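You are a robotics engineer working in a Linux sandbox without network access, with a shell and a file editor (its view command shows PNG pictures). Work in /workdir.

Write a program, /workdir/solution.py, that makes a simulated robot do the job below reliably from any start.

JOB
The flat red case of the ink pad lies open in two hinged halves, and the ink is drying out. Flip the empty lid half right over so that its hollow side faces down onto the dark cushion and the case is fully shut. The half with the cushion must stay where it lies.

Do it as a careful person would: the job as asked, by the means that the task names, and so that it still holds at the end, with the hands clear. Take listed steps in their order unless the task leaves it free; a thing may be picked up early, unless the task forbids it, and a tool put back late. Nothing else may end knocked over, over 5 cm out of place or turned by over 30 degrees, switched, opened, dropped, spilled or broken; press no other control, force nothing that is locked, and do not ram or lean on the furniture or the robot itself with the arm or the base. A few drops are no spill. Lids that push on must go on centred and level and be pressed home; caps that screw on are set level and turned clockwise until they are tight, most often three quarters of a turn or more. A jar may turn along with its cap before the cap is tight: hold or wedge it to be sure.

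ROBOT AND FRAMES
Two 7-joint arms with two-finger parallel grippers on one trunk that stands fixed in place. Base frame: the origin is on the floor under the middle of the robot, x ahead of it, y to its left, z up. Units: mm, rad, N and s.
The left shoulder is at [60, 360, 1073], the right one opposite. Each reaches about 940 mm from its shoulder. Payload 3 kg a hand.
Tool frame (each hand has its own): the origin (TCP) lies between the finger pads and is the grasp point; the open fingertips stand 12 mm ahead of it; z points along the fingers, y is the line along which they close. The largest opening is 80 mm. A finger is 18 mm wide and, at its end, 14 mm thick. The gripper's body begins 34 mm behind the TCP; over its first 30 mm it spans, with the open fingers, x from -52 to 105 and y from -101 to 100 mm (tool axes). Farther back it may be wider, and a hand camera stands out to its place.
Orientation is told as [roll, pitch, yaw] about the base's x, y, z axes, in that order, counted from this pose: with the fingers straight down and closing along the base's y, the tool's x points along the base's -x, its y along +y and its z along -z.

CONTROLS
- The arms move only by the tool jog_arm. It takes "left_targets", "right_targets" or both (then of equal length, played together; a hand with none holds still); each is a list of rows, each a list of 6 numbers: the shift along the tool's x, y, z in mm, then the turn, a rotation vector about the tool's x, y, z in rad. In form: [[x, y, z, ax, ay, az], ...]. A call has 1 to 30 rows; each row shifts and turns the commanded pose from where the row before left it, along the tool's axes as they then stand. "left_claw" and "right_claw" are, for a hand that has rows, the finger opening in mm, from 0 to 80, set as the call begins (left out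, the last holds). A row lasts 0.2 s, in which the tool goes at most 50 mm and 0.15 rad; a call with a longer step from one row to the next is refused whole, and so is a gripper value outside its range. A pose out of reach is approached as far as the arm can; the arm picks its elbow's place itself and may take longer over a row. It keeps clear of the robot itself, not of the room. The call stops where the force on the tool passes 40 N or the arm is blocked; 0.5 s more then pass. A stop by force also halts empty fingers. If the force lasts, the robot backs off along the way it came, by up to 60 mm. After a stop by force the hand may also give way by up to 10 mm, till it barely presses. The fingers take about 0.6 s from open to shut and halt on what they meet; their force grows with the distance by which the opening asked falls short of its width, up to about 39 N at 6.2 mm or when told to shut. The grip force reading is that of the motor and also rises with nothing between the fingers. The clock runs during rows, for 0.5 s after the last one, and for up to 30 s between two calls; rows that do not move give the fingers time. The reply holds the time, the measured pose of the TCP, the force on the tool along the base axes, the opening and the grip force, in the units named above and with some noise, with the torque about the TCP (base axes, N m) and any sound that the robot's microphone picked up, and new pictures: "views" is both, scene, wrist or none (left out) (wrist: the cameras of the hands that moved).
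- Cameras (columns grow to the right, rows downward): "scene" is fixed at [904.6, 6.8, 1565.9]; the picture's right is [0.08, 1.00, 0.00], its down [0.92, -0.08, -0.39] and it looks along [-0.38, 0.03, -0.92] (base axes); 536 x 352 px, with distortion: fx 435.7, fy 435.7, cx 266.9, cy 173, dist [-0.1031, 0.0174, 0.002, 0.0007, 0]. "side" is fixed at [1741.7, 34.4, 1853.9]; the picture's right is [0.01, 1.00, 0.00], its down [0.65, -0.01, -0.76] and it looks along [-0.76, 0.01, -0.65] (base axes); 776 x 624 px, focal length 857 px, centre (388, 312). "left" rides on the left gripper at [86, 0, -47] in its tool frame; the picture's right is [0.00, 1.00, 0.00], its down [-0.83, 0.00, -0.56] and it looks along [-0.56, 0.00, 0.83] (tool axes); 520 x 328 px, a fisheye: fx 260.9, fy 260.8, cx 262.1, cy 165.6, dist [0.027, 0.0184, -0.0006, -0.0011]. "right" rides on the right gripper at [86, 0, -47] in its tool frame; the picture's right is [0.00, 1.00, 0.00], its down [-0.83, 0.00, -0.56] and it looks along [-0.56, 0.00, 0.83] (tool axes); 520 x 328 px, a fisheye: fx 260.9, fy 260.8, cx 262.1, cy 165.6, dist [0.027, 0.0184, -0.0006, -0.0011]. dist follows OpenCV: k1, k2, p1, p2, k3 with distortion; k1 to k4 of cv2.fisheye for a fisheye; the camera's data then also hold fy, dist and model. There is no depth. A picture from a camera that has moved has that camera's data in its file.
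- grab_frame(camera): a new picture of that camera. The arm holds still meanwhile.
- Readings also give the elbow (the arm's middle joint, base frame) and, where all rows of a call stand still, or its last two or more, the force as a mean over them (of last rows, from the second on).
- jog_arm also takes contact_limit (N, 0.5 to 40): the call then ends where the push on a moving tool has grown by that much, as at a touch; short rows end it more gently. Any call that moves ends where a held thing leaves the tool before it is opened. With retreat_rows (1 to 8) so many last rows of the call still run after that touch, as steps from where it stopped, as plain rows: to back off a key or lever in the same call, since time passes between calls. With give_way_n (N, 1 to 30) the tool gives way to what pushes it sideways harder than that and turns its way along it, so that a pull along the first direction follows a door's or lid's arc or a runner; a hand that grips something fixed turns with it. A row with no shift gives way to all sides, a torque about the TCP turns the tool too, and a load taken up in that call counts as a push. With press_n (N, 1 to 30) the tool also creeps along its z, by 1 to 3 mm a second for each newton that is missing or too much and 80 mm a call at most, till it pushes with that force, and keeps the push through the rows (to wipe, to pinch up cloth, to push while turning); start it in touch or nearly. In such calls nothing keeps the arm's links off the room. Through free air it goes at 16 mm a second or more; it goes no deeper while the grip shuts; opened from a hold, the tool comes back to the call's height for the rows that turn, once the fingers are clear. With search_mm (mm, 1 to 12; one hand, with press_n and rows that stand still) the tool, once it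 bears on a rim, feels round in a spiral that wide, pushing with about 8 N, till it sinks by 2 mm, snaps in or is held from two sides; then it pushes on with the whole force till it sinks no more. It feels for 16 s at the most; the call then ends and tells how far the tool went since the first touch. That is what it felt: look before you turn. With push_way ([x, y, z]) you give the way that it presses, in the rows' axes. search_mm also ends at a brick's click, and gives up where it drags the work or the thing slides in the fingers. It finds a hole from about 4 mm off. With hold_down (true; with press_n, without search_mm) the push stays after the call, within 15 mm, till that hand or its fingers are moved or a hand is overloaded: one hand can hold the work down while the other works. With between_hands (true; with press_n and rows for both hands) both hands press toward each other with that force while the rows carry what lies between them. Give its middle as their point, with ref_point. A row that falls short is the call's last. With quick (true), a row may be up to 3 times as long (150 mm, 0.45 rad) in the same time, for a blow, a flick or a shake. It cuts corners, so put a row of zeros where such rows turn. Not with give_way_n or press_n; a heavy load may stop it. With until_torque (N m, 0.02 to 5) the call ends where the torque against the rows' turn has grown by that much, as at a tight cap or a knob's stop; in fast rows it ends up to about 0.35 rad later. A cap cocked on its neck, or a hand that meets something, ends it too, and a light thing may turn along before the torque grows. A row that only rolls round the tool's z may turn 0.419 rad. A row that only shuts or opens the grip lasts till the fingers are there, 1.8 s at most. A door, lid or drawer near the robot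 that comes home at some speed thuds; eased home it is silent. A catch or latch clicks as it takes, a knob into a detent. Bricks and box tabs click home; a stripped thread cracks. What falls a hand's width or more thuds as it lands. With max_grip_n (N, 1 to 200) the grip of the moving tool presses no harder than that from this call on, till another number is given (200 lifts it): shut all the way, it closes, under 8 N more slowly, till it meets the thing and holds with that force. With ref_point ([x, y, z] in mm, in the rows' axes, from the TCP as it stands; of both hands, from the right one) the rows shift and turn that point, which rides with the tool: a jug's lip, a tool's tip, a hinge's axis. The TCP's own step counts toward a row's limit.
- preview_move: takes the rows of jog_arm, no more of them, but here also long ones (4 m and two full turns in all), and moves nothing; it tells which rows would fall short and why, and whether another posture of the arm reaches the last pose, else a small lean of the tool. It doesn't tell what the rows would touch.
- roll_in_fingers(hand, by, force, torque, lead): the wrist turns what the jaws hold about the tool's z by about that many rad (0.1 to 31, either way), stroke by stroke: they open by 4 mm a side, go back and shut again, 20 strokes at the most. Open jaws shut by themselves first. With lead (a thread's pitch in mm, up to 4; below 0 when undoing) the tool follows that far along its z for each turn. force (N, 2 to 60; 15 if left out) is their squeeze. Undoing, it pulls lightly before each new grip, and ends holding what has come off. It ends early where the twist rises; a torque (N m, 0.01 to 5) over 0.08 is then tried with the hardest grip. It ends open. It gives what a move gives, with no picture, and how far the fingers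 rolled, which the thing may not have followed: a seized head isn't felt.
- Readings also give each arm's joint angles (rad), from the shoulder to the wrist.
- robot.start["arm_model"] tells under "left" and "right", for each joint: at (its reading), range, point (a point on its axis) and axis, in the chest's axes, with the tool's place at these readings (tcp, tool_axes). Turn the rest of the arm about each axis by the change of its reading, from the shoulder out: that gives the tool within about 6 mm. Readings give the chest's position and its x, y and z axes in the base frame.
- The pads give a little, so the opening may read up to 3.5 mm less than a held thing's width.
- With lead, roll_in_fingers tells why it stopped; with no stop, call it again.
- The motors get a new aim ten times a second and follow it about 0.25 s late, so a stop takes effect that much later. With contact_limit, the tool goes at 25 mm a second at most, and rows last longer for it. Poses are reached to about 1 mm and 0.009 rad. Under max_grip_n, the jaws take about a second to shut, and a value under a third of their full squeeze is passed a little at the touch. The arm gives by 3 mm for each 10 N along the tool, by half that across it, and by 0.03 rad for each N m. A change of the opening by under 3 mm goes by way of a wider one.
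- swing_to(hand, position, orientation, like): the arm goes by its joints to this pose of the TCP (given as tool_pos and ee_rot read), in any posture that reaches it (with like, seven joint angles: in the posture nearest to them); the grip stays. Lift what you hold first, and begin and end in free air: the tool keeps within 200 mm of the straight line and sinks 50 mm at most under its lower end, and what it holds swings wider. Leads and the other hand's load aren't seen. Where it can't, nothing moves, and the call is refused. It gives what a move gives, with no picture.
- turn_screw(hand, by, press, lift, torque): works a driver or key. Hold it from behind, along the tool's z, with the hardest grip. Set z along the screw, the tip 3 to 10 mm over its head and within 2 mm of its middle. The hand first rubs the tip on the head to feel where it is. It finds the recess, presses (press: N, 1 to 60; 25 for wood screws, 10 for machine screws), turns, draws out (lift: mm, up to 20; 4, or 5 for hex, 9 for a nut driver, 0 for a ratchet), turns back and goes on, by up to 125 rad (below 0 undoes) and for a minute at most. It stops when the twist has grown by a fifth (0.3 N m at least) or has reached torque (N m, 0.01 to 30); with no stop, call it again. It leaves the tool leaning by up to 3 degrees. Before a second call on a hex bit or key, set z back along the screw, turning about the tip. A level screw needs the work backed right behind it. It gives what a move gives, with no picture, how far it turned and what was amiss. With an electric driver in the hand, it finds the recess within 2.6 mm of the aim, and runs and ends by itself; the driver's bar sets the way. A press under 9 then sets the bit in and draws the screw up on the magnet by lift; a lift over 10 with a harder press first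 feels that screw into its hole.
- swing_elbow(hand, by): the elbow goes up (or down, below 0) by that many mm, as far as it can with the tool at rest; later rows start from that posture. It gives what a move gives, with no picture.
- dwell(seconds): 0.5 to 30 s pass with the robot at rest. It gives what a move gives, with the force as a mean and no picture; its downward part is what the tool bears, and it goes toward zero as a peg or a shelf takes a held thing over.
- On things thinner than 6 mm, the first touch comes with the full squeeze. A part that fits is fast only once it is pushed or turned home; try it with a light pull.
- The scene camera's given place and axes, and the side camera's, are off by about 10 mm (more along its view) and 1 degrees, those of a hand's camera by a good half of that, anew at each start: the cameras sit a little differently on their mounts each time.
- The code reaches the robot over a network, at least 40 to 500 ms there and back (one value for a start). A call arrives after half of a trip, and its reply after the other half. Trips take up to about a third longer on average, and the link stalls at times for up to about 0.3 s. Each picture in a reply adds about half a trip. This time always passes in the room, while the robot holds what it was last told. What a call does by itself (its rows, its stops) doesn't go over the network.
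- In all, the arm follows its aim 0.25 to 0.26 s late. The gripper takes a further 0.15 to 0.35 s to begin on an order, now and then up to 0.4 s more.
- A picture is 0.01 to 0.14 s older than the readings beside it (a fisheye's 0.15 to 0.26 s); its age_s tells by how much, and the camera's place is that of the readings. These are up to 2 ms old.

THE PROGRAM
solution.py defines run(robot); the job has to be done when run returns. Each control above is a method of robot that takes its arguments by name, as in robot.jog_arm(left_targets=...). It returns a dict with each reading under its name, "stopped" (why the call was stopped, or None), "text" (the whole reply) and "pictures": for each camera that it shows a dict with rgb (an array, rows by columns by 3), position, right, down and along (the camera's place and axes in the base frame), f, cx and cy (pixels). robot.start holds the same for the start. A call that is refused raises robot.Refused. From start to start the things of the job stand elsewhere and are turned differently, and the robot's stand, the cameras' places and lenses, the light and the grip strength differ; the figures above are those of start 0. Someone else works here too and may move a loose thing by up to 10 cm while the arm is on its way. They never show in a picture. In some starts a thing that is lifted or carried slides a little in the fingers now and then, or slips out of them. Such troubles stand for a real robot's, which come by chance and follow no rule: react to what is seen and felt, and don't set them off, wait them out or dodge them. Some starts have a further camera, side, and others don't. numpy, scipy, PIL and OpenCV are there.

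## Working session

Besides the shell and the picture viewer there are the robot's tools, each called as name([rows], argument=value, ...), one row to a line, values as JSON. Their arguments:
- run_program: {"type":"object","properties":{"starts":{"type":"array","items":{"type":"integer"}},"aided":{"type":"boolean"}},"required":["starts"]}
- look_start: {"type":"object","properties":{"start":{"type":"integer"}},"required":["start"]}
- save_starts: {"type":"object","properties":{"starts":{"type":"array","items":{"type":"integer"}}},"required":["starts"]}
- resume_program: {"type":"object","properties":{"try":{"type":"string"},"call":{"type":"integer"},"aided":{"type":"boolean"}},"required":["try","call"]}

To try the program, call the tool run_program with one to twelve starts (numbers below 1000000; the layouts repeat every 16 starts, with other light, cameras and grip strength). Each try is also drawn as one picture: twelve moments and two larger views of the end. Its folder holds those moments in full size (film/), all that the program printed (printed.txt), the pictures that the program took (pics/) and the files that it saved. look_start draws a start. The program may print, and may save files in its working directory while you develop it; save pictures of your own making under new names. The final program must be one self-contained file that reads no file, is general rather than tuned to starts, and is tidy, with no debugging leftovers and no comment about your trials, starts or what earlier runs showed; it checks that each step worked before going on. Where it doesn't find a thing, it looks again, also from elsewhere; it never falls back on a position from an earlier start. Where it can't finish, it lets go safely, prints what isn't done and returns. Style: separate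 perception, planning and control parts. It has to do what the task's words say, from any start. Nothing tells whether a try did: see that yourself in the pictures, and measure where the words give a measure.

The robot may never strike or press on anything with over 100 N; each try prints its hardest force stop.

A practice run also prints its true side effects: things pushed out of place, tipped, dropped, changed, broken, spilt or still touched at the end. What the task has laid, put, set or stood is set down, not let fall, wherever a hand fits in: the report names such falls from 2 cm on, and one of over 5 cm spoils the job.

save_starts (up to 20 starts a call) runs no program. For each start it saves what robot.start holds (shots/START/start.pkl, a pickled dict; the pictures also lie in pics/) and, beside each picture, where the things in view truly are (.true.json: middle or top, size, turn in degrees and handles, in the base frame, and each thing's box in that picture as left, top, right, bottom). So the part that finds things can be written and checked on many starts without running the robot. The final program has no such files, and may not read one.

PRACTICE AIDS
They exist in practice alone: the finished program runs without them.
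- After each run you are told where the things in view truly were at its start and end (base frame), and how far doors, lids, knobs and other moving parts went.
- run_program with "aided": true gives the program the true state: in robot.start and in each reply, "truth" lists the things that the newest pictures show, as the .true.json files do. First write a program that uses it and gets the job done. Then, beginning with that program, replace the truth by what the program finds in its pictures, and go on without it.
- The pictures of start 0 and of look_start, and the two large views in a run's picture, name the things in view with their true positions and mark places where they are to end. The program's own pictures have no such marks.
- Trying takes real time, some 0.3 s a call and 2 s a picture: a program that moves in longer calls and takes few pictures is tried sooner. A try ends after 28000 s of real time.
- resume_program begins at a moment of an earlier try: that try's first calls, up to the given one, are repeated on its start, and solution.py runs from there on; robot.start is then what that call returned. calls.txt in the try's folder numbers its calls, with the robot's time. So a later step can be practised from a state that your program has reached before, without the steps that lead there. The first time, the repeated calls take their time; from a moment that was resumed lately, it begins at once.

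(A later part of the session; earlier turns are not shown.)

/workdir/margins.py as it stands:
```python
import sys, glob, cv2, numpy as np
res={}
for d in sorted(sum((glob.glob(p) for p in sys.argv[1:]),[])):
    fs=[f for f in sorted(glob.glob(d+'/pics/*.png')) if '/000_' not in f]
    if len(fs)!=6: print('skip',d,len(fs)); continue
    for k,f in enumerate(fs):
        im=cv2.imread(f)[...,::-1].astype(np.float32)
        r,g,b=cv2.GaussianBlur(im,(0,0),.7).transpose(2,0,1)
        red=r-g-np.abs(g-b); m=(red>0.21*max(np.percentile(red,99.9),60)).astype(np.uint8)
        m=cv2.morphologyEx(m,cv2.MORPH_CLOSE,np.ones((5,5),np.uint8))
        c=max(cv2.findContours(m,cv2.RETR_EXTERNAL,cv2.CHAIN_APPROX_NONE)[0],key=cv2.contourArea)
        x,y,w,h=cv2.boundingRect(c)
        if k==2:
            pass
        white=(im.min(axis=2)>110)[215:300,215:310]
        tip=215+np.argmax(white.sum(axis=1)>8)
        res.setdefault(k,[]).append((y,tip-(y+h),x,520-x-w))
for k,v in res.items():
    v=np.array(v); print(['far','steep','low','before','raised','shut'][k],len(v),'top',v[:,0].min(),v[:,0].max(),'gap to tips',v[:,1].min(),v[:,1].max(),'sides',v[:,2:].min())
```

run_program(starts=[307,320,321,322,323,324,325,326,327,328,329,330])

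```text
start 307: the program ran to its end; ended at 34 s after 17 calls; force stops 0; side effects: none; picture: runs/016_start307/film.png
truly, at the start (base frame, mm): ink pad lid middle [713.0, -50.0, 762.0], turned to 179.0 degrees (shut 0.0, open 179.0); ink pad middle [785.0, -50.0, 767.0], turned 90.0 degrees
truly, at the end (base frame, mm): ink pad lid middle [787.0, -50.0, 774.0], turned to -0.0 degrees (shut 0.0, open 179.0); ink pad middle [787.0, -50.0, 767.0], turned 90.0 degrees
truly, parts that move: ink pad lid turns from 0 (shut) to 179 (open) degrees: 179 at the start, -0 to 179 on the way, -0 at the end
DBG mount [-0.   9.9 -8.3] [746.  -45.7 764.8] 1.0 179.0 2.7
DBG check 179.0 0.98 3.6; DBG check 142.4 0.987 6.3; DBG check 1.3 0.976 5.1; The ink pad is shut.

start 320: the program ran to its end; ended at 34 s after 17 calls; force stops 0; side effects: none; picture: runs/016_start320/film.png
truly, at the start (base frame, mm): ink pad lid middle [713.0, 0.0, 762.0], turned to 179.0 degrees (shut 0.0, open 179.0); ink pad middle [785.0, 0.0, 767.0], turned 90.0 degrees
truly, at the end (base frame, mm): ink pad lid middle [786.0, 0.0, 774.0], turned to -0.0 degrees (shut 0.0, open 179.0); ink pad middle [786.0, 0.0, 767.0], turned 90.0 degrees
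truly, parts that move: ink pad lid turns from 0 (shut) to 179 (open) degrees: 179 at the start, -0 to 179 on the way, -0 at the end
DBG mount [-0.1  4.8 -1.4] [749.    5.2 764.8] -0.2 179.0 1.9
DBG check 179.0 0.984 2.4; DBG check 141.0 0.985 3.7; DBG check 1.1 0.983 2.2; The ink pad is shut.

start 321: the program ran to its end; ended at 34 s after 17 calls; force stops 0; side effects: none; picture: runs/016_start321/film.png
truly, at the start (base frame, mm): ink pad lid middle [713.0, -50.0, 762.0], turned to 179.0 degrees (shut 0.0, open 179.0); ink pad middle [785.0, -50.0, 767.0], turned 90.0 degrees
truly, at the end (base frame, mm): ink pad lid middle [786.0, -50.0, 774.0], turned to -0.0 degrees (shut 0.0, open 179.0); ink pad middle [786.0, -50.0, 767.0], turned 90.0 degrees
truly, parts that move: ink pad lid turns from 0 (shut) to 179 (open) degrees: 179 at the start, -0 to 179 on the way, -0 at the end
DBG mount [-0.   6.2  9.7] [749.3 -51.1 765.9] -0.5 179.0 2.5
DBG check 179.0 0.975 2.8; DBG check 139.2 0.982 4.5; DBG check 0.9 0.976 2.4; The ink pad is shut.

start 322: the program ran to its end; ended at 34 s after 17 calls; force stops 0; side effects: none; picture: runs/016_start322/film.png
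truly, at the start (base frame, mm): ink pad lid middle [763.0, -50.0, 762.0], turned to 179.0 degrees (shut 0.0, open 179.0)
truly, at the end (base frame, mm): ink pad lid middle [836.0, -50.0, 774.0], turned to -0.0 degrees (shut 0.0, open 179.0); ink pad middle [836.0, -50.0, 767.0], turned 90.0 degrees
truly, parts that move: ink pad lid turns from 0 (shut) to 179 (open) degrees: 179 at the start, -0 to 179 on the way, -0 at the end
DBG mount [0.  6.8 7.5] [800.8 -49.8 765.4] 0.2 179.0 0.9
DBG check 179.0 0.984 2.4; DBG check 138.9 0.981 3.6; DBG check 1.2 0.98 1.5; The ink pad is shut.

start 323: the program ran to its end; ended at 36 s after 17 calls; force stops 0; side effects: none; picture: runs/016_start323/film.png
truly, at the start (base frame, mm): ink pad lid middle [713.0, -50.0, 762.0], turned to 179.0 degrees (shut 0.0, open 179.0); ink pad middle [785.0, -50.0, 767.0], turned 90.0 degrees
truly, at the end (base frame, mm): ink pad lid middle [786.0, -50.0, 774.0], turned to -0.0 degrees (shut 0.0, open 179.0); ink pad middle [786.0, -50.0, 767.0], turned 90.0 degrees
truly, parts that move: ink pad lid turns from 0 (shut) to 179 (open) degrees: 179 at the start, -0 to 179 on the way, -0 at the end
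DBG mount [-0.   8.1  2.9] [749.4 -49.2 766.1] 0.3 179.0 1.5
DBG check 179.0 0.98 2.3; DBG check 139.5 0.98 2.2; DBG check 0.9 0.983 2.2; The ink pad is shut.

start 324: the program ran to its end; ended at 35 s after 17 calls; force stops 0; side effects: none; picture: runs/016_start324/film.png
truly, at the start (base frame, mm): ink pad lid middle [713.0, -50.0, 762.0], turned to 179.0 degrees (shut 0.0, open 179.0); ink pad middle [785.0, -50.0, 767.0], turned 90.0 degrees
truly, at the end (base frame, mm): ink pad lid middle [786.0, -50.0, 774.0], turned to -0.0 degrees (shut 0.0, open 179.0); ink pad middle [786.0, -50.0, 767.0], turned 90.0 degrees
truly, parts that move: ink pad lid turns from 0 (shut) to 179 (open) degrees: 179 at the start, -0 to 179 on the way, -0 at the end
DBG mount [-0.  -5.2  3.6] [748.9 -52.6 764.7] 0.2 179.0 1.1
DBG check 179.0 0.985 2.8; DBG check 140.2 0.986 3.8; DBG check 0.9 0.982 2.8; The ink pad is shut.

start 325: the program ran to its end; ended at 34 s after 17 calls; force stops 0; side effects: none; picture: runs/016_start325/film.png
truly, at the start (base frame, mm): ink pad lid middle [763.0, 50.0, 762.0], turned to 179.0 degrees (shut 0.0, open 179.0); ink pad middle [835.0, 50.0, 767.0], turned 90.0 degrees
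truly, at the end (base frame, mm): ink pad lid middle [836.0, 50.0, 774.0], turned to -0.0 degrees (shut 0.0, open 179.0); ink pad middle [836.0, 50.0, 767.0], turned 90.0 degrees
truly, parts that move: ink pad lid turns from 0 (shut) to 179 (open) degrees: 179 at the start, -0 to 179 on the way, -0 at the end
DBG mount [ -0.    3.2 -13.5] [798.1  51.  764.5] 0.4 179.0 2.1
DBG check 179.0 0.983 2.2; DBG check 140.3 0.983 4.0; DBG check 1.4 0.983 2.5; The ink pad is shut.

start 326: the program ran to its end; ended at 36 s after 17 calls; force stops 0; side effects: none; picture: runs/016_start326/film.png
truly, at the start (base frame, mm): ink pad lid middle [763.0, -50.0, 762.0], turned to 179.0 degrees (shut 0.0, open 179.0); ink pad middle [835.0, -50.0, 767.0], turned 90.0 degrees
truly, at the end (base frame, mm): ink pad lid middle [836.0, -50.0, 774.0], turned to -0.0 degrees (shut 0.0, open 179.0); ink pad middle [836.0, -50.0, 767.0], turned 90.0 degrees
truly, parts that move: ink pad lid turns from 0 (shut) to 179 (open) degrees: 179 at the start, -0 to 179 on the way, -0 at the end
DBG mount [ 0.   1.8 14.4] [796.6 -48.4 766.8] 0.5 179.0 1.8
DBG check 179.0 0.982 2.4; DBG check 141.2 0.983 2.4; DBG check 0.5 0.98 3.2; The ink pad is shut.

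start 327: the program ran to its end; ended at 40 s after 17 calls; force stops 0; side effects: none; picture: runs/016_start327/film.png
truly, at the start (base frame, mm): ink pad lid middle [763.0, -50.0, 762.0], turned to 179.0 degrees (shut 0.0, open 179.0); ink pad middle [835.0, -50.0, 767.0], turned 90.0 degrees
truly, at the end (base frame, mm): ink pad lid middle [836.0, -50.0, 774.0], turned to -0.0 degrees (shut 0.0, open 179.0); ink pad middle [836.0, -50.0, 767.0], turned 90.0 degrees
truly, parts that move: ink pad lid turns from 0 (shut) to 179 (open) degrees: 179 at the start, -0 to 179 on the way, -0 at the end
DBG mount [-0.1  2.3 12.6] [796.9 -53.4 767.1] 0.3 179.0 1.4
DBG check 179.0 0.984 1.8; DBG check 140.2 0.982 3.1; DBG check 0.7 0.983 0.9; The ink pad is shut.

start 328: the program ran to its end; ended at 36 s after 17 calls; force stops 0; side effects: none; picture: runs/016_start328/film.png
truly, at the start (base frame, mm): ink pad lid middle [813.0, -50.0, 762.0], turned to 179.0 degrees (shut 0.0, open 179.0)
truly, at the end (base frame, mm): ink pad lid middle [886.0, -50.0, 774.0], turned to -0.0 degrees (shut 0.0, open 179.0); ink pad middle [886.0, -50.0, 767.0], turned 90.0 degrees
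truly, parts that move: ink pad lid turns from 0 (shut) to 179 (open) degrees: 179 at the start, -0 to 179 on the way, -0 at the end
DBG mount [ 0.   0.3 -1.2] [849.2 -50.6 765.9] 1.0 179.0 1.9
DBG check 179.0 0.981 1.6; DBG check 137.0 0.98 2.1; DBG check 0.2 0.985 1.7; The ink pad is shut.

start 329: the program ran to its end; ended at 35 s after 17 calls; force stops 0; side effects: none; picture: runs/016_start329/film.png
truly, at the start (base frame, mm): ink pad lid middle [713.0, 0.0, 762.0], turned to 179.0 degrees (shut 0.0, open 179.0); ink pad middle [785.0, 0.0, 767.0], turned 90.0 degrees
truly, at the end (base frame, mm): ink pad lid middle [786.0, 0.0, 774.0], turned to -0.0 degrees (shut 0.0, open 179.0); ink pad middle [786.0, 0.0, 767.0], turned 90.0 degrees
truly, parts that move: ink pad lid turns from 0 (shut) to 179 (open) degrees: 179 at the start, -0 to 179 on the way, -0 at the end
DBG mount [ 0.  -0.5 -1.4] [750.9  -1.  766. ] 0.5 179.0 1.1
DBG check 179.0 0.983 1.4; DBG check 137.2 0.986 3.0; DBG check 0.9 0.98 1.7; The ink pad is shut.

start 330: the program ran to its end; ended at 34 s after 17 calls; force stops 0; side effects: none; picture: runs/016_start330/film.png
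truly, at the start (base frame, mm): ink pad lid middle [713.0, 0.0, 762.0], turned to 179.0 degrees (shut 0.0, open 179.0); ink pad middle [785.0, 0.0, 767.0], turned 90.0 degrees
truly, at the end (base frame, mm): ink pad lid middle [786.0, 0.0, 774.0], turned to -0.0 degrees (shut 0.0, open 179.0); ink pad middle [786.0, 0.0, 767.0], turned 90.0 degrees
truly, parts that move: ink pad lid turns from 0 (shut) to 179 (open) degrees: 179 at the start, -0 to 179 on the way, -0 at the end
DBG mount [-0.   1.6  2.1] [749.3   7.5 767.2] 0.6 179.0 1.4
DBG check 179.0 0.986 1.7; DBG check 137.2 0.985 2.9; DBG check -0.3 0.987 2.4; The ink pad is shut.
```

```bash
cd /workdir && python3 margins.py 'runs/016_*'; grep -v '"DBG' main.py > solution.py; grep -c DBG solution.py; md5sum solution.py
```

```text
far 12 top 73 107 gap to tips 31 79 sides 192
steep 12 top 51 65 gap to tips 15 63 sides 189
low 12 top 83 101 gap to tips 47 73 sides 168
before 12 top 33 51 gap to tips 86 110 sides 104
raised 12 top 125 139 gap to tips -67 28 sides 65
shut 12 top 82 92 gap to tips 106 134 sides 189
0
62f242435c2ce64f56379cf2ed535432  solution.py
```

run_program(starts=[1008,1009,1010,1011,1012,1013,1014,1015,1016,1017,1018,1019])

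```text
start 1008: the program ran to its end; ended at 38 s after 17 calls; force stops 0; side effects: none; picture: runs/017_start1008/film.png
truly, at the start (base frame, mm): ink pad lid middle [713.0, 0.0, 762.0], turned to 179.0 degrees (shut 0.0, open 179.0); ink pad middle [785.0, 0.0, 767.0], turned 90.0 degrees
truly, at the end (base frame, mm): ink pad lid middle [785.0, 0.0, 774.0], turned to -0.0 degrees (shut 0.0, open 179.0); ink pad middle [785.0, 0.0, 767.0], turned 90.0 degrees
truly, parts that move: ink pad lid turns from 0 (shut) to 179 (open) degrees: 179 at the start, -0 to 179 on the way, -0 at the end
The ink pad is shut.

start 1009: the program ran to its end; ended at 41 s after 17 calls; force stops 0; side effects: none; picture: runs/017_start1009/film.png
truly, at the start (base frame, mm): ink pad lid middle [713.0, -50.0, 762.0], turned to 179.0 degrees (shut 0.0, open 179.0); ink pad middle [785.0, -50.0, 767.0], turned 90.0 degrees
truly, at the end (base frame, mm): ink pad lid middle [786.0, -50.0, 774.0], turned to -0.0 degrees (shut 0.0, open 179.0); ink pad middle [786.0, -50.0, 767.0], turned 90.0 degrees
truly, parts that move: ink pad lid turns from 0 (shut) to 179 (open) degrees: 179 at the start, -0 to 179 on the way, -0 at the end
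The ink pad is shut.

start 1010: the program ran to its end; ended at 35 s after 17 calls; force stops 0; side effects: none; picture: runs/017_start1010/film.png
truly, at the start (base frame, mm): ink pad lid middle [763.0, -50.0, 762.0], turned to 179.0 degrees (shut 0.0, open 179.0)
truly, at the end (base frame, mm): ink pad lid middle [836.0, -50.0, 774.0], turned to -0.0 degrees (shut 0.0, open 179.0); ink pad middle [836.0, -50.0, 767.0], turned 90.0 degrees
truly, parts that move: ink pad lid turns from 0 (shut) to 179 (open) degrees: 179 at the start, -0 to 179 on the way, -0 at the end
The ink pad is shut.

start 1011: the program ran to its end; ended at 38 s after 17 calls; force stops 0; side effects: none; picture: runs/017_start1011/film.png
truly, at the start (base frame, mm): ink pad lid middle [713.0, -50.0, 762.0], turned to 179.0 degrees (shut 0.0, open 179.0); ink pad middle [785.0, -50.0, 767.0], turned 90.0 degrees
truly, at the end (base frame, mm): ink pad lid middle [786.0, -50.0, 774.0], turned to -0.0 degrees (shut 0.0, open 179.0); ink pad middle [786.0, -50.0, 767.0], turned 90.0 degrees
truly, parts that move: ink pad lid turns from 0 (shut) to 179 (open) degrees: 179 at the start, -0 to 179 on the way, -0 at the end
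The ink pad is shut.

start 1012: the program ran to its end; ended at 42 s after 17 calls; force stops 0; side effects: none; picture: runs/017_start1012/film.png
truly, at the start (base frame, mm): ink pad lid middle [713.0, -50.0, 762.0], turned to 179.0 degrees (shut 0.0, open 179.0); ink pad middle [785.0, -50.0, 767.0], turned 90.0 degrees
truly, at the end (base frame, mm): ink pad lid middle [786.0, -50.0, 774.0], turned to -0.0 degrees (shut 0.0, open 179.0); ink pad middle [786.0, -50.0, 767.0], turned 90.0 degrees
truly, parts that move: ink pad lid turns from 0 (shut) to 179 (open) degrees: 179 at the start, -0 to 179 on the way, -0 at the end
The ink pad is shut.

start 1013: the program ran to its end; ended at 36 s after 17 calls; force stops 0; side effects: none; picture: runs/017_start1013/film.png
truly, at the start (base frame, mm): ink pad lid middle [763.0, 50.0, 762.0], turned to 179.0 degrees (shut 0.0, open 179.0); ink pad middle [835.0, 50.0, 767.0], turned 90.0 degrees
truly, at the end (base frame, mm): ink pad lid middle [836.0, 50.0, 774.0], turned to -0.0 degrees (shut 0.0, open 179.0); ink pad middle [836.0, 50.0, 767.0], turned 90.0 degrees
truly, parts that move: ink pad lid turns from 0 (shut) to 179 (open) degrees: 179 at the start, -0 to 179 on the way, -0 at the end
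The ink pad is shut.

start 1014: the program ran to its end; ended at 40 s after 17 calls; force stops 0; side effects: none; picture: runs/017_start1014/film.png
truly, at the start (base frame, mm): ink pad lid middle [763.0, -50.0, 762.0], turned to 179.0 degrees (shut 0.0, open 179.0); ink pad middle [835.0, -50.0, 767.0], turned 90.0 degrees
truly, at the end (base frame, mm): ink pad lid middle [836.0, -50.0, 774.0], turned to -0.0 degrees (shut 0.0, open 179.0); ink pad middle [836.0, -50.0, 767.0], turned 90.0 degrees
truly, parts that move: ink pad lid turns from 0 (shut) to 179 (open) degrees: 179 at the start, -0 to 179 on the way, -0 at the end
The ink pad is shut.

start 1015: the program ran to its end; ended at 35 s after 17 calls; force stops 0; side effects: none; picture: runs/017_start1015/film.png
truly, at the start (base frame, mm): ink pad lid middle [763.0, -50.0, 762.0], turned to 179.0 degrees (shut 0.0, open 179.0)
truly, at the end (base frame, mm): ink pad lid middle [836.0, -50.0, 774.0], turned to -0.0 degrees (shut 0.0, open 179.0); ink pad middle [836.0, -50.0, 767.0], turned 90.0 degrees
truly, parts that move: ink pad lid turns from 0 (shut) to 179 (open) degrees: 179 at the start, -0 to 179 on the way, -0 at the end
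The ink pad is shut.

start 1016: the program ran to its end; ended at 37 s after 17 calls; force stops 0; side effects: none; picture: runs/017_start1016/film.png
truly, at the start (base frame, mm): ink pad lid middle [813.0, -50.0, 762.0], turned to 179.0 degrees (shut 0.0, open 179.0)
truly, at the end (base frame, mm): ink pad lid middle [886.0, -50.0, 774.0], turned to -0.0 degrees (shut 0.0, open 179.0); ink pad middle [886.0, -50.0, 767.0], turned 90.0 degrees
truly, parts that move: ink pad lid turns from 0 (shut) to 179 (open) degrees: 179 at the start, -0 to 179 on the way, -0 at the end
The ink pad is shut.

start 1017: the program ran to its end; ended at 37 s after 17 calls; force stops 0; side effects: none; picture: runs/017_start1017/film.png
truly, at the start (base frame, mm): ink pad lid middle [713.0, 0.0, 762.0], turned to 179.0 degrees (shut 0.0, open 179.0); ink pad middle [785.0, 0.0, 767.0], turned 90.0 degrees
truly, at the end (base frame, mm): ink pad lid middle [786.0, 0.0, 774.0], turned to -0.0 degrees (shut 0.0, open 179.0); ink pad middle [786.0, 0.0, 767.0], turned 90.0 degrees
truly, parts that move: ink pad lid turns from 0 (shut) to 179 (open) degrees: 179 at the start, -0 to 179 on the way, -0 at the end
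The ink pad is shut.

start 1018: the program ran to its end; ended at 35 s after 17 calls; force stops 0; side effects: none; picture: runs/017_start1018/film.png
truly, at the start (base frame, mm): ink pad lid middle [713.0, 0.0, 762.0], turned to 179.0 degrees (shut 0.0, open 179.0); ink pad middle [785.0, 0.0, 767.0], turned 90.0 degrees
truly, at the end (base frame, mm): ink pad lid middle [786.0, 0.0, 774.0], turned to -0.0 degrees (shut 0.0, open 179.0); ink pad middle [786.0, 0.0, 767.0], turned 90.0 degrees
truly, parts that move: ink pad lid turns from 0 (shut) to 179 (open) degrees: 179 at the start, -0 to 179 on the way, -0 at the end
The ink pad is shut.

start 1019: the program ran to its end; ended at 34 s after 17 calls; force stops 0; side effects: none; picture: runs/017_start1019/film.png
truly, at the start (base frame, mm): ink pad lid middle [813.0, 50.0, 762.0], turned to 179.0 degrees (shut 0.0, open 179.0)
truly, at the end (base frame, mm): ink pad lid middle [886.0, 50.0, 774.0], turned to -0.0 degrees (shut 0.0, open 179.0); ink pad middle [886.0, 50.0, 767.0], turned 90.0 degrees
truly, parts that move: ink pad lid turns from 0 (shut) to 179 (open) degrees: 179 at the start, -0 to 179 on the way, -0 at the end
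The ink pad is shut.
```

run_program(starts=[1020,1021,1022,1023,48211,91377,250004,333331,512346,700013,864200,999983])

```text
start 1020: the program ran to its end; ended at 36 s after 17 calls; force stops 0; side effects: none; picture: runs/018_start1020/film.png
truly, at the start (base frame, mm): ink pad lid middle [763.0, 50.0, 762.0], turned to 179.0 degrees (shut 0.0, open 179.0); ink pad middle [835.0, 50.0, 767.0], turned 90.0 degrees
truly, at the end (base frame, mm): ink pad lid middle [836.0, 50.0, 774.0], turned to -0.0 degrees (shut 0.0, open 179.0); ink pad middle [836.0, 50.0, 767.0], turned 90.0 degrees
truly, parts that move: ink pad lid turns from 0 (shut) to 179 (open) degrees: 179 at the start, -0 to 179 on the way, -0 at the end
The ink pad is shut.

start 1021: the program ran to its end; ended at 36 s after 17 calls; force stops 0; side effects: none; picture: runs/018_start1021/film.png
truly, at the start (base frame, mm): ink pad lid middle [813.0, 0.0, 762.0], turned to 179.0 degrees (shut 0.0, open 179.0)
truly, at the end (base frame, mm): ink pad lid middle [886.0, 0.0, 774.0], turned to -0.0 degrees (shut 0.0, open 179.0); ink pad middle [886.0, 0.0, 767.0], turned 90.0 degrees
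truly, parts that move: ink pad lid turns from 0 (shut) to 179 (open) degrees: 179 at the start, -0 to 179 on the way, -0 at the end
The ink pad is shut.

start 1022: the program ran to its end; ended at 36 s after 17 calls; force stops 0; side effects: none; picture: runs/018_start1022/film.png
truly, at the start (base frame, mm): ink pad lid middle [813.0, 50.0, 762.0], turned to 179.0 degrees (shut 0.0, open 179.0)
truly, at the end (base frame, mm): ink pad lid middle [886.0, 50.0, 774.0], turned to -0.0 degrees (shut 0.0, open 179.0); ink pad middle [886.0, 50.0, 767.0], turned 90.0 degrees
truly, parts that move: ink pad lid turns from 0 (shut) to 179 (open) degrees: 179 at the start, -0 to 179 on the way, -0 at the end
The ink pad is shut.

start 1023: the program ran to its end; ended at 34 s after 17 calls; force stops 0; side effects: none; picture: runs/018_start1023/film.png
truly, at the start (base frame, mm): ink pad lid middle [763.0, 0.0, 762.0], turned to 179.0 degrees (shut 0.0, open 179.0); ink pad middle [835.0, 0.0, 767.0], turned 90.0 degrees
truly, at the end (base frame, mm): ink pad lid middle [836.0, 0.0, 774.0], turned to -0.0 degrees (shut 0.0, open 179.0); ink pad middle [836.0, 0.0, 767.0], turned 90.0 degrees
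truly, parts that move: ink pad lid turns from 0 (shut) to 179 (open) degrees: 179 at the start, -0 to 179 on the way, -0 at the end
The ink pad is shut.

start 48211: the program ran to its end; ended at 35 s after 17 calls; force stops 0; side effects: none; picture: runs/018_start48211/film.png
truly, at the start (base frame, mm): ink pad lid middle [713.0, -50.0, 762.0], turned to 179.0 degrees (shut 0.0, open 179.0); ink pad middle [785.0, -50.0, 767.0], turned 90.0 degrees
truly, at the end (base frame, mm): ink pad lid middle [786.0, -50.0, 774.0], turned to -0.0 degrees (shut 0.0, open 179.0); ink pad middle [786.0, -50.0, 767.0], turned 91.0 degrees
truly, parts that move: ink pad lid turns from 0 (shut) to 179 (open) degrees: 179 at the start, -0 to 179 on the way, -0 at the end
The ink pad is shut.

start 91377: the program ran to its end; ended at 36 s after 17 calls; force stops 0; side effects: none; picture: runs/018_start91377/film.png
truly, at the start (base frame, mm): ink pad lid middle [713.0, -50.0, 762.0], turned to 179.0 degrees (shut 0.0, open 179.0); ink pad middle [785.0, -50.0, 767.0], turned 90.0 degrees
truly, at the end (base frame, mm): ink pad lid middle [786.0, -50.0, 774.0], turned to -0.0 degrees (shut 0.0, open 179.0); ink pad middle [786.0, -50.0, 767.0], turned 90.0 degrees
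truly, parts that move: ink pad lid turns from 0 (shut) to 179 (open) degrees: 179 at the start, -0 to 179 on the way, -0 at the end
The ink pad is shut.

start 250004: the program ran to its end; ended at 34 s after 17 calls; force stops 0; side effects: none; picture: runs/018_start250004/film.png
truly, at the start (base frame, mm): ink pad lid middle [713.0, -50.0, 762.0], turned to 179.0 degrees (shut 0.0, open 179.0); ink pad middle [785.0, -50.0, 767.0], turned 90.0 degrees
truly, at the end (base frame, mm): ink pad lid middle [786.0, -50.0, 774.0], turned to -0.0 degrees (shut 0.0, open 179.0); ink pad middle [786.0, -50.0, 767.0], turned 90.0 degrees
truly, parts that move: ink pad lid turns from 0 (shut) to 179 (open) degrees: 179 at the start, -0 to 179 on the way, -0 at the end
The ink pad is shut.

start 333331: the program ran to its end; ended at 42 s after 17 calls; force stops 0; side effects: none; picture: runs/018_start333331/film.png
truly, at the start (base frame, mm): ink pad lid middle [713.0, -50.0, 762.0], turned to 179.0 degrees (shut 0.0, open 179.0); ink pad middle [785.0, -50.0, 767.0], turned 90.0 degrees
truly, at the end (base frame, mm): ink pad lid middle [786.0, -50.0, 774.0], turned to -0.0 degrees (shut 0.0, open 179.0); ink pad middle [786.0, -50.0, 767.0], turned 90.0 degrees
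truly, parts that move: ink pad lid turns from 0 (shut) to 179 (open) degrees: 179 at the start, -0 to 179 on the way, -0 at the end
The ink pad is shut.

start 512346: the program ran to its end; ended at 39 s after 17 calls; force stops 0; side effects: none; picture: runs/018_start512346/film.png
truly, at the start (base frame, mm): ink pad lid middle [713.0, 0.0, 762.0], turned to 179.0 degrees (shut 0.0, open 179.0); ink pad middle [785.0, 0.0, 767.0], turned 90.0 degrees
truly, at the end (base frame, mm): ink pad lid middle [786.0, 0.0, 774.0], turned to -0.0 degrees (shut 0.0, open 179.0); ink pad middle [786.0, 0.0, 767.0], turned 90.0 degrees
truly, parts that move: ink pad lid turns from 0 (shut) to 179 (open) degrees: 179 at the start, -0 to 179 on the way, -0 at the end
The ink pad is shut.

start 700013: the program ran to its end; ended at 36 s after 17 calls; force stops 0; side effects: none; picture: runs/018_start700013/film.png
truly, at the start (base frame, mm): ink pad lid middle [813.0, 0.0, 762.0], turned to 179.0 degrees (shut 0.0, open 179.0); ink pad middle [885.0, 0.0, 767.0], turned 90.0 degrees
truly, at the end (base frame, mm): ink pad lid middle [885.0, 0.0, 774.0], turned to -0.0 degrees (shut 0.0, open 179.0); ink pad middle [885.0, 0.0, 767.0], turned 90.0 degrees
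truly, parts that move: ink pad lid turns from 0 (shut) to 179 (open) degrees: 179 at the start, -0 to 179 on the way, -0 at the end
The ink pad is shut.

start 864200: the program ran to its end; ended at 35 s after 17 calls; force stops 0; side effects: none; picture: runs/018_start864200/film.png
truly, at the start (base frame, mm): ink pad lid middle [813.0, -50.0, 762.0], turned to 179.0 degrees (shut 0.0, open 179.0)
truly, at the end (base frame, mm): ink pad lid middle [885.0, -50.0, 774.0], turned to -0.0 degrees (shut 0.0, open 179.0); ink pad middle [885.0, -50.0, 767.0], turned 90.0 degrees
truly, parts that move: ink pad lid turns from 0 (shut) to 179 (open) degrees: 179 at the start, -0 to 179 on the way, -0 at the end
The ink pad is shut.

start 999983: the program ran to its end; ended at 38 s after 17 calls; force stops 0; side effects: none; picture: runs/018_start999983/film.png
truly, at the start (base frame, mm): ink pad lid middle [763.0, 0.0, 762.0], turned to 179.0 degrees (shut 0.0, open 179.0); ink pad middle [835.0, 0.0, 767.0], turned 90.0 degrees
truly, at the end (base frame, mm): ink pad lid middle [837.0, 0.0, 774.0], turned to -0.0 degrees (shut 0.0, open 179.0); ink pad middle [837.0, 0.0, 767.0], turned 90.0 degrees
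truly, parts that move: ink pad lid turns from 0 (shut) to 179 (open) degrees: 179 at the start, -0 to 179 on the way, -0 at the end
The ink pad is shut.
```

View /workdir/runs/018_start999983/film.png

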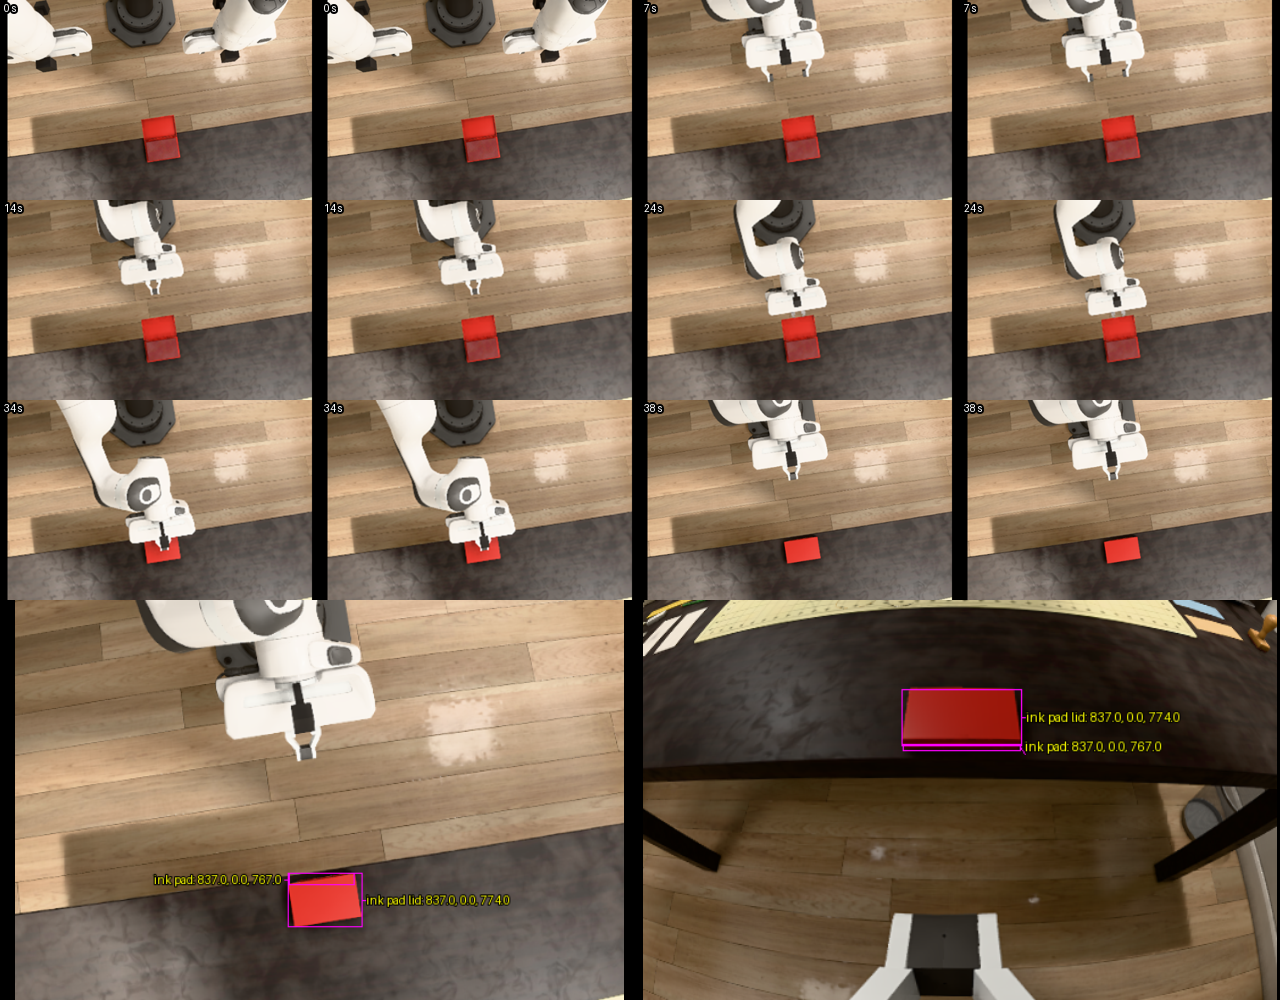

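```bash
cd /workdir && python3 - <<'E'
import glob, cv2, numpy as np
t=[]
for d in sorted(glob.glob('runs/017_*')+glob.glob('runs/018_*')):
    f=sorted(glob.glob(d+'/pics/*.png'))[-1]
    t.append(cv2.imread(f)[60:170,150:380])
cv2.imwrite('/tmp/ends.png',np.vstack([np.hstack(t[i:i+6]) for i in range(0,24,6)]))
E
python3 margins.py 'runs/017_*' 'runs/018_*'; ls runs/018_*/pics/000_side.png runs/017_*/pics/000_side.png | wc -l; md5sum solution.py; sed -n 1,36p solution.py
```

```text
far 24 top 72 100 gap to tips 43 86 sides 185
steep 24 top 49 62 gap to tips 21 70 sides 189
low 24 top 88 108 gap to tips 48 72 sides 171
before 24 top 32 56 gap to tips 78 111 sides 92
raised 24 top 126 145 gap to tips -71 28 sides 56
shut 24 top 81 96 gap to tips 104 135 sides 188
24
62f242435c2ce64f56379cf2ed535432  solution.py
"""Shut an ink pad whose open lid hangs over the table's edge.

The shut fingers of one hand go under the lid and carry it round its hinge until it
falls onto the cushion. The case is found by fitting its outline to the red patch in a
picture. Lengths are in mm and angles in degrees, except in the robot's own calls.
"""
import itertools
from dataclasses import dataclass, replace

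import cv2
import numpy as np
from scipy.optimize import least_squares
from scipy.spatial.transform import Rotation

# The case: each half is WIDTH along the hinge and reaches DEPTH away from it.
WIDTH, DEPTH, HALF_HEIGHT = 110.0, 71.0, 7.5
CUSHION_RISE, CUSHION_INSET = 5.5, 5.0
FLAT_OPEN, UPRIGHT, SHUT_WITHIN = 179.0, 120.0, 2.5  # openings of the lid

# The robot. Points on the hand are in the tool frame.
SIDES = {"left": 1, "right": -1}
SHOULDER_X, SHOULDER_Y = 60.0, 360.0
FINGERS_DOWN = np.diag([-1.0, 1.0, -1.0])
CAMERA_PLACE = np.array([86.0, 0.0, -47.0])
CAMERA_SIGHT = np.array([-0.44, 0.0, 0.90])  # above the picture's middle, clear of the fingers
UPPER_TIP, LOWER_TIP = np.array([9.0, 0.0, 12.0]), np.array([-9.0, 0.0, 12.0])
LEVEL_HAND_JOINTS = [0.8, 0.7, -0.25, 1.8, -2.25, 0.7, -0.3]


class Setback(Exception):
    """A step did not end as it should."""


# ---------------------------------------------------------------- perception

SURE_MATCH, LEAST_MATCH = 0.96, 0.92
```

View /tmp/ends.png

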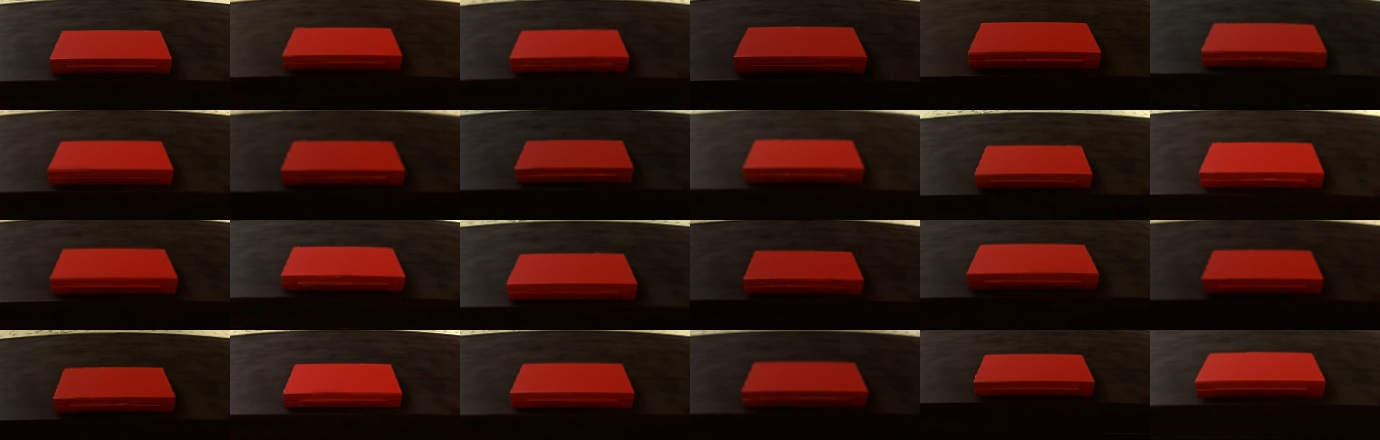

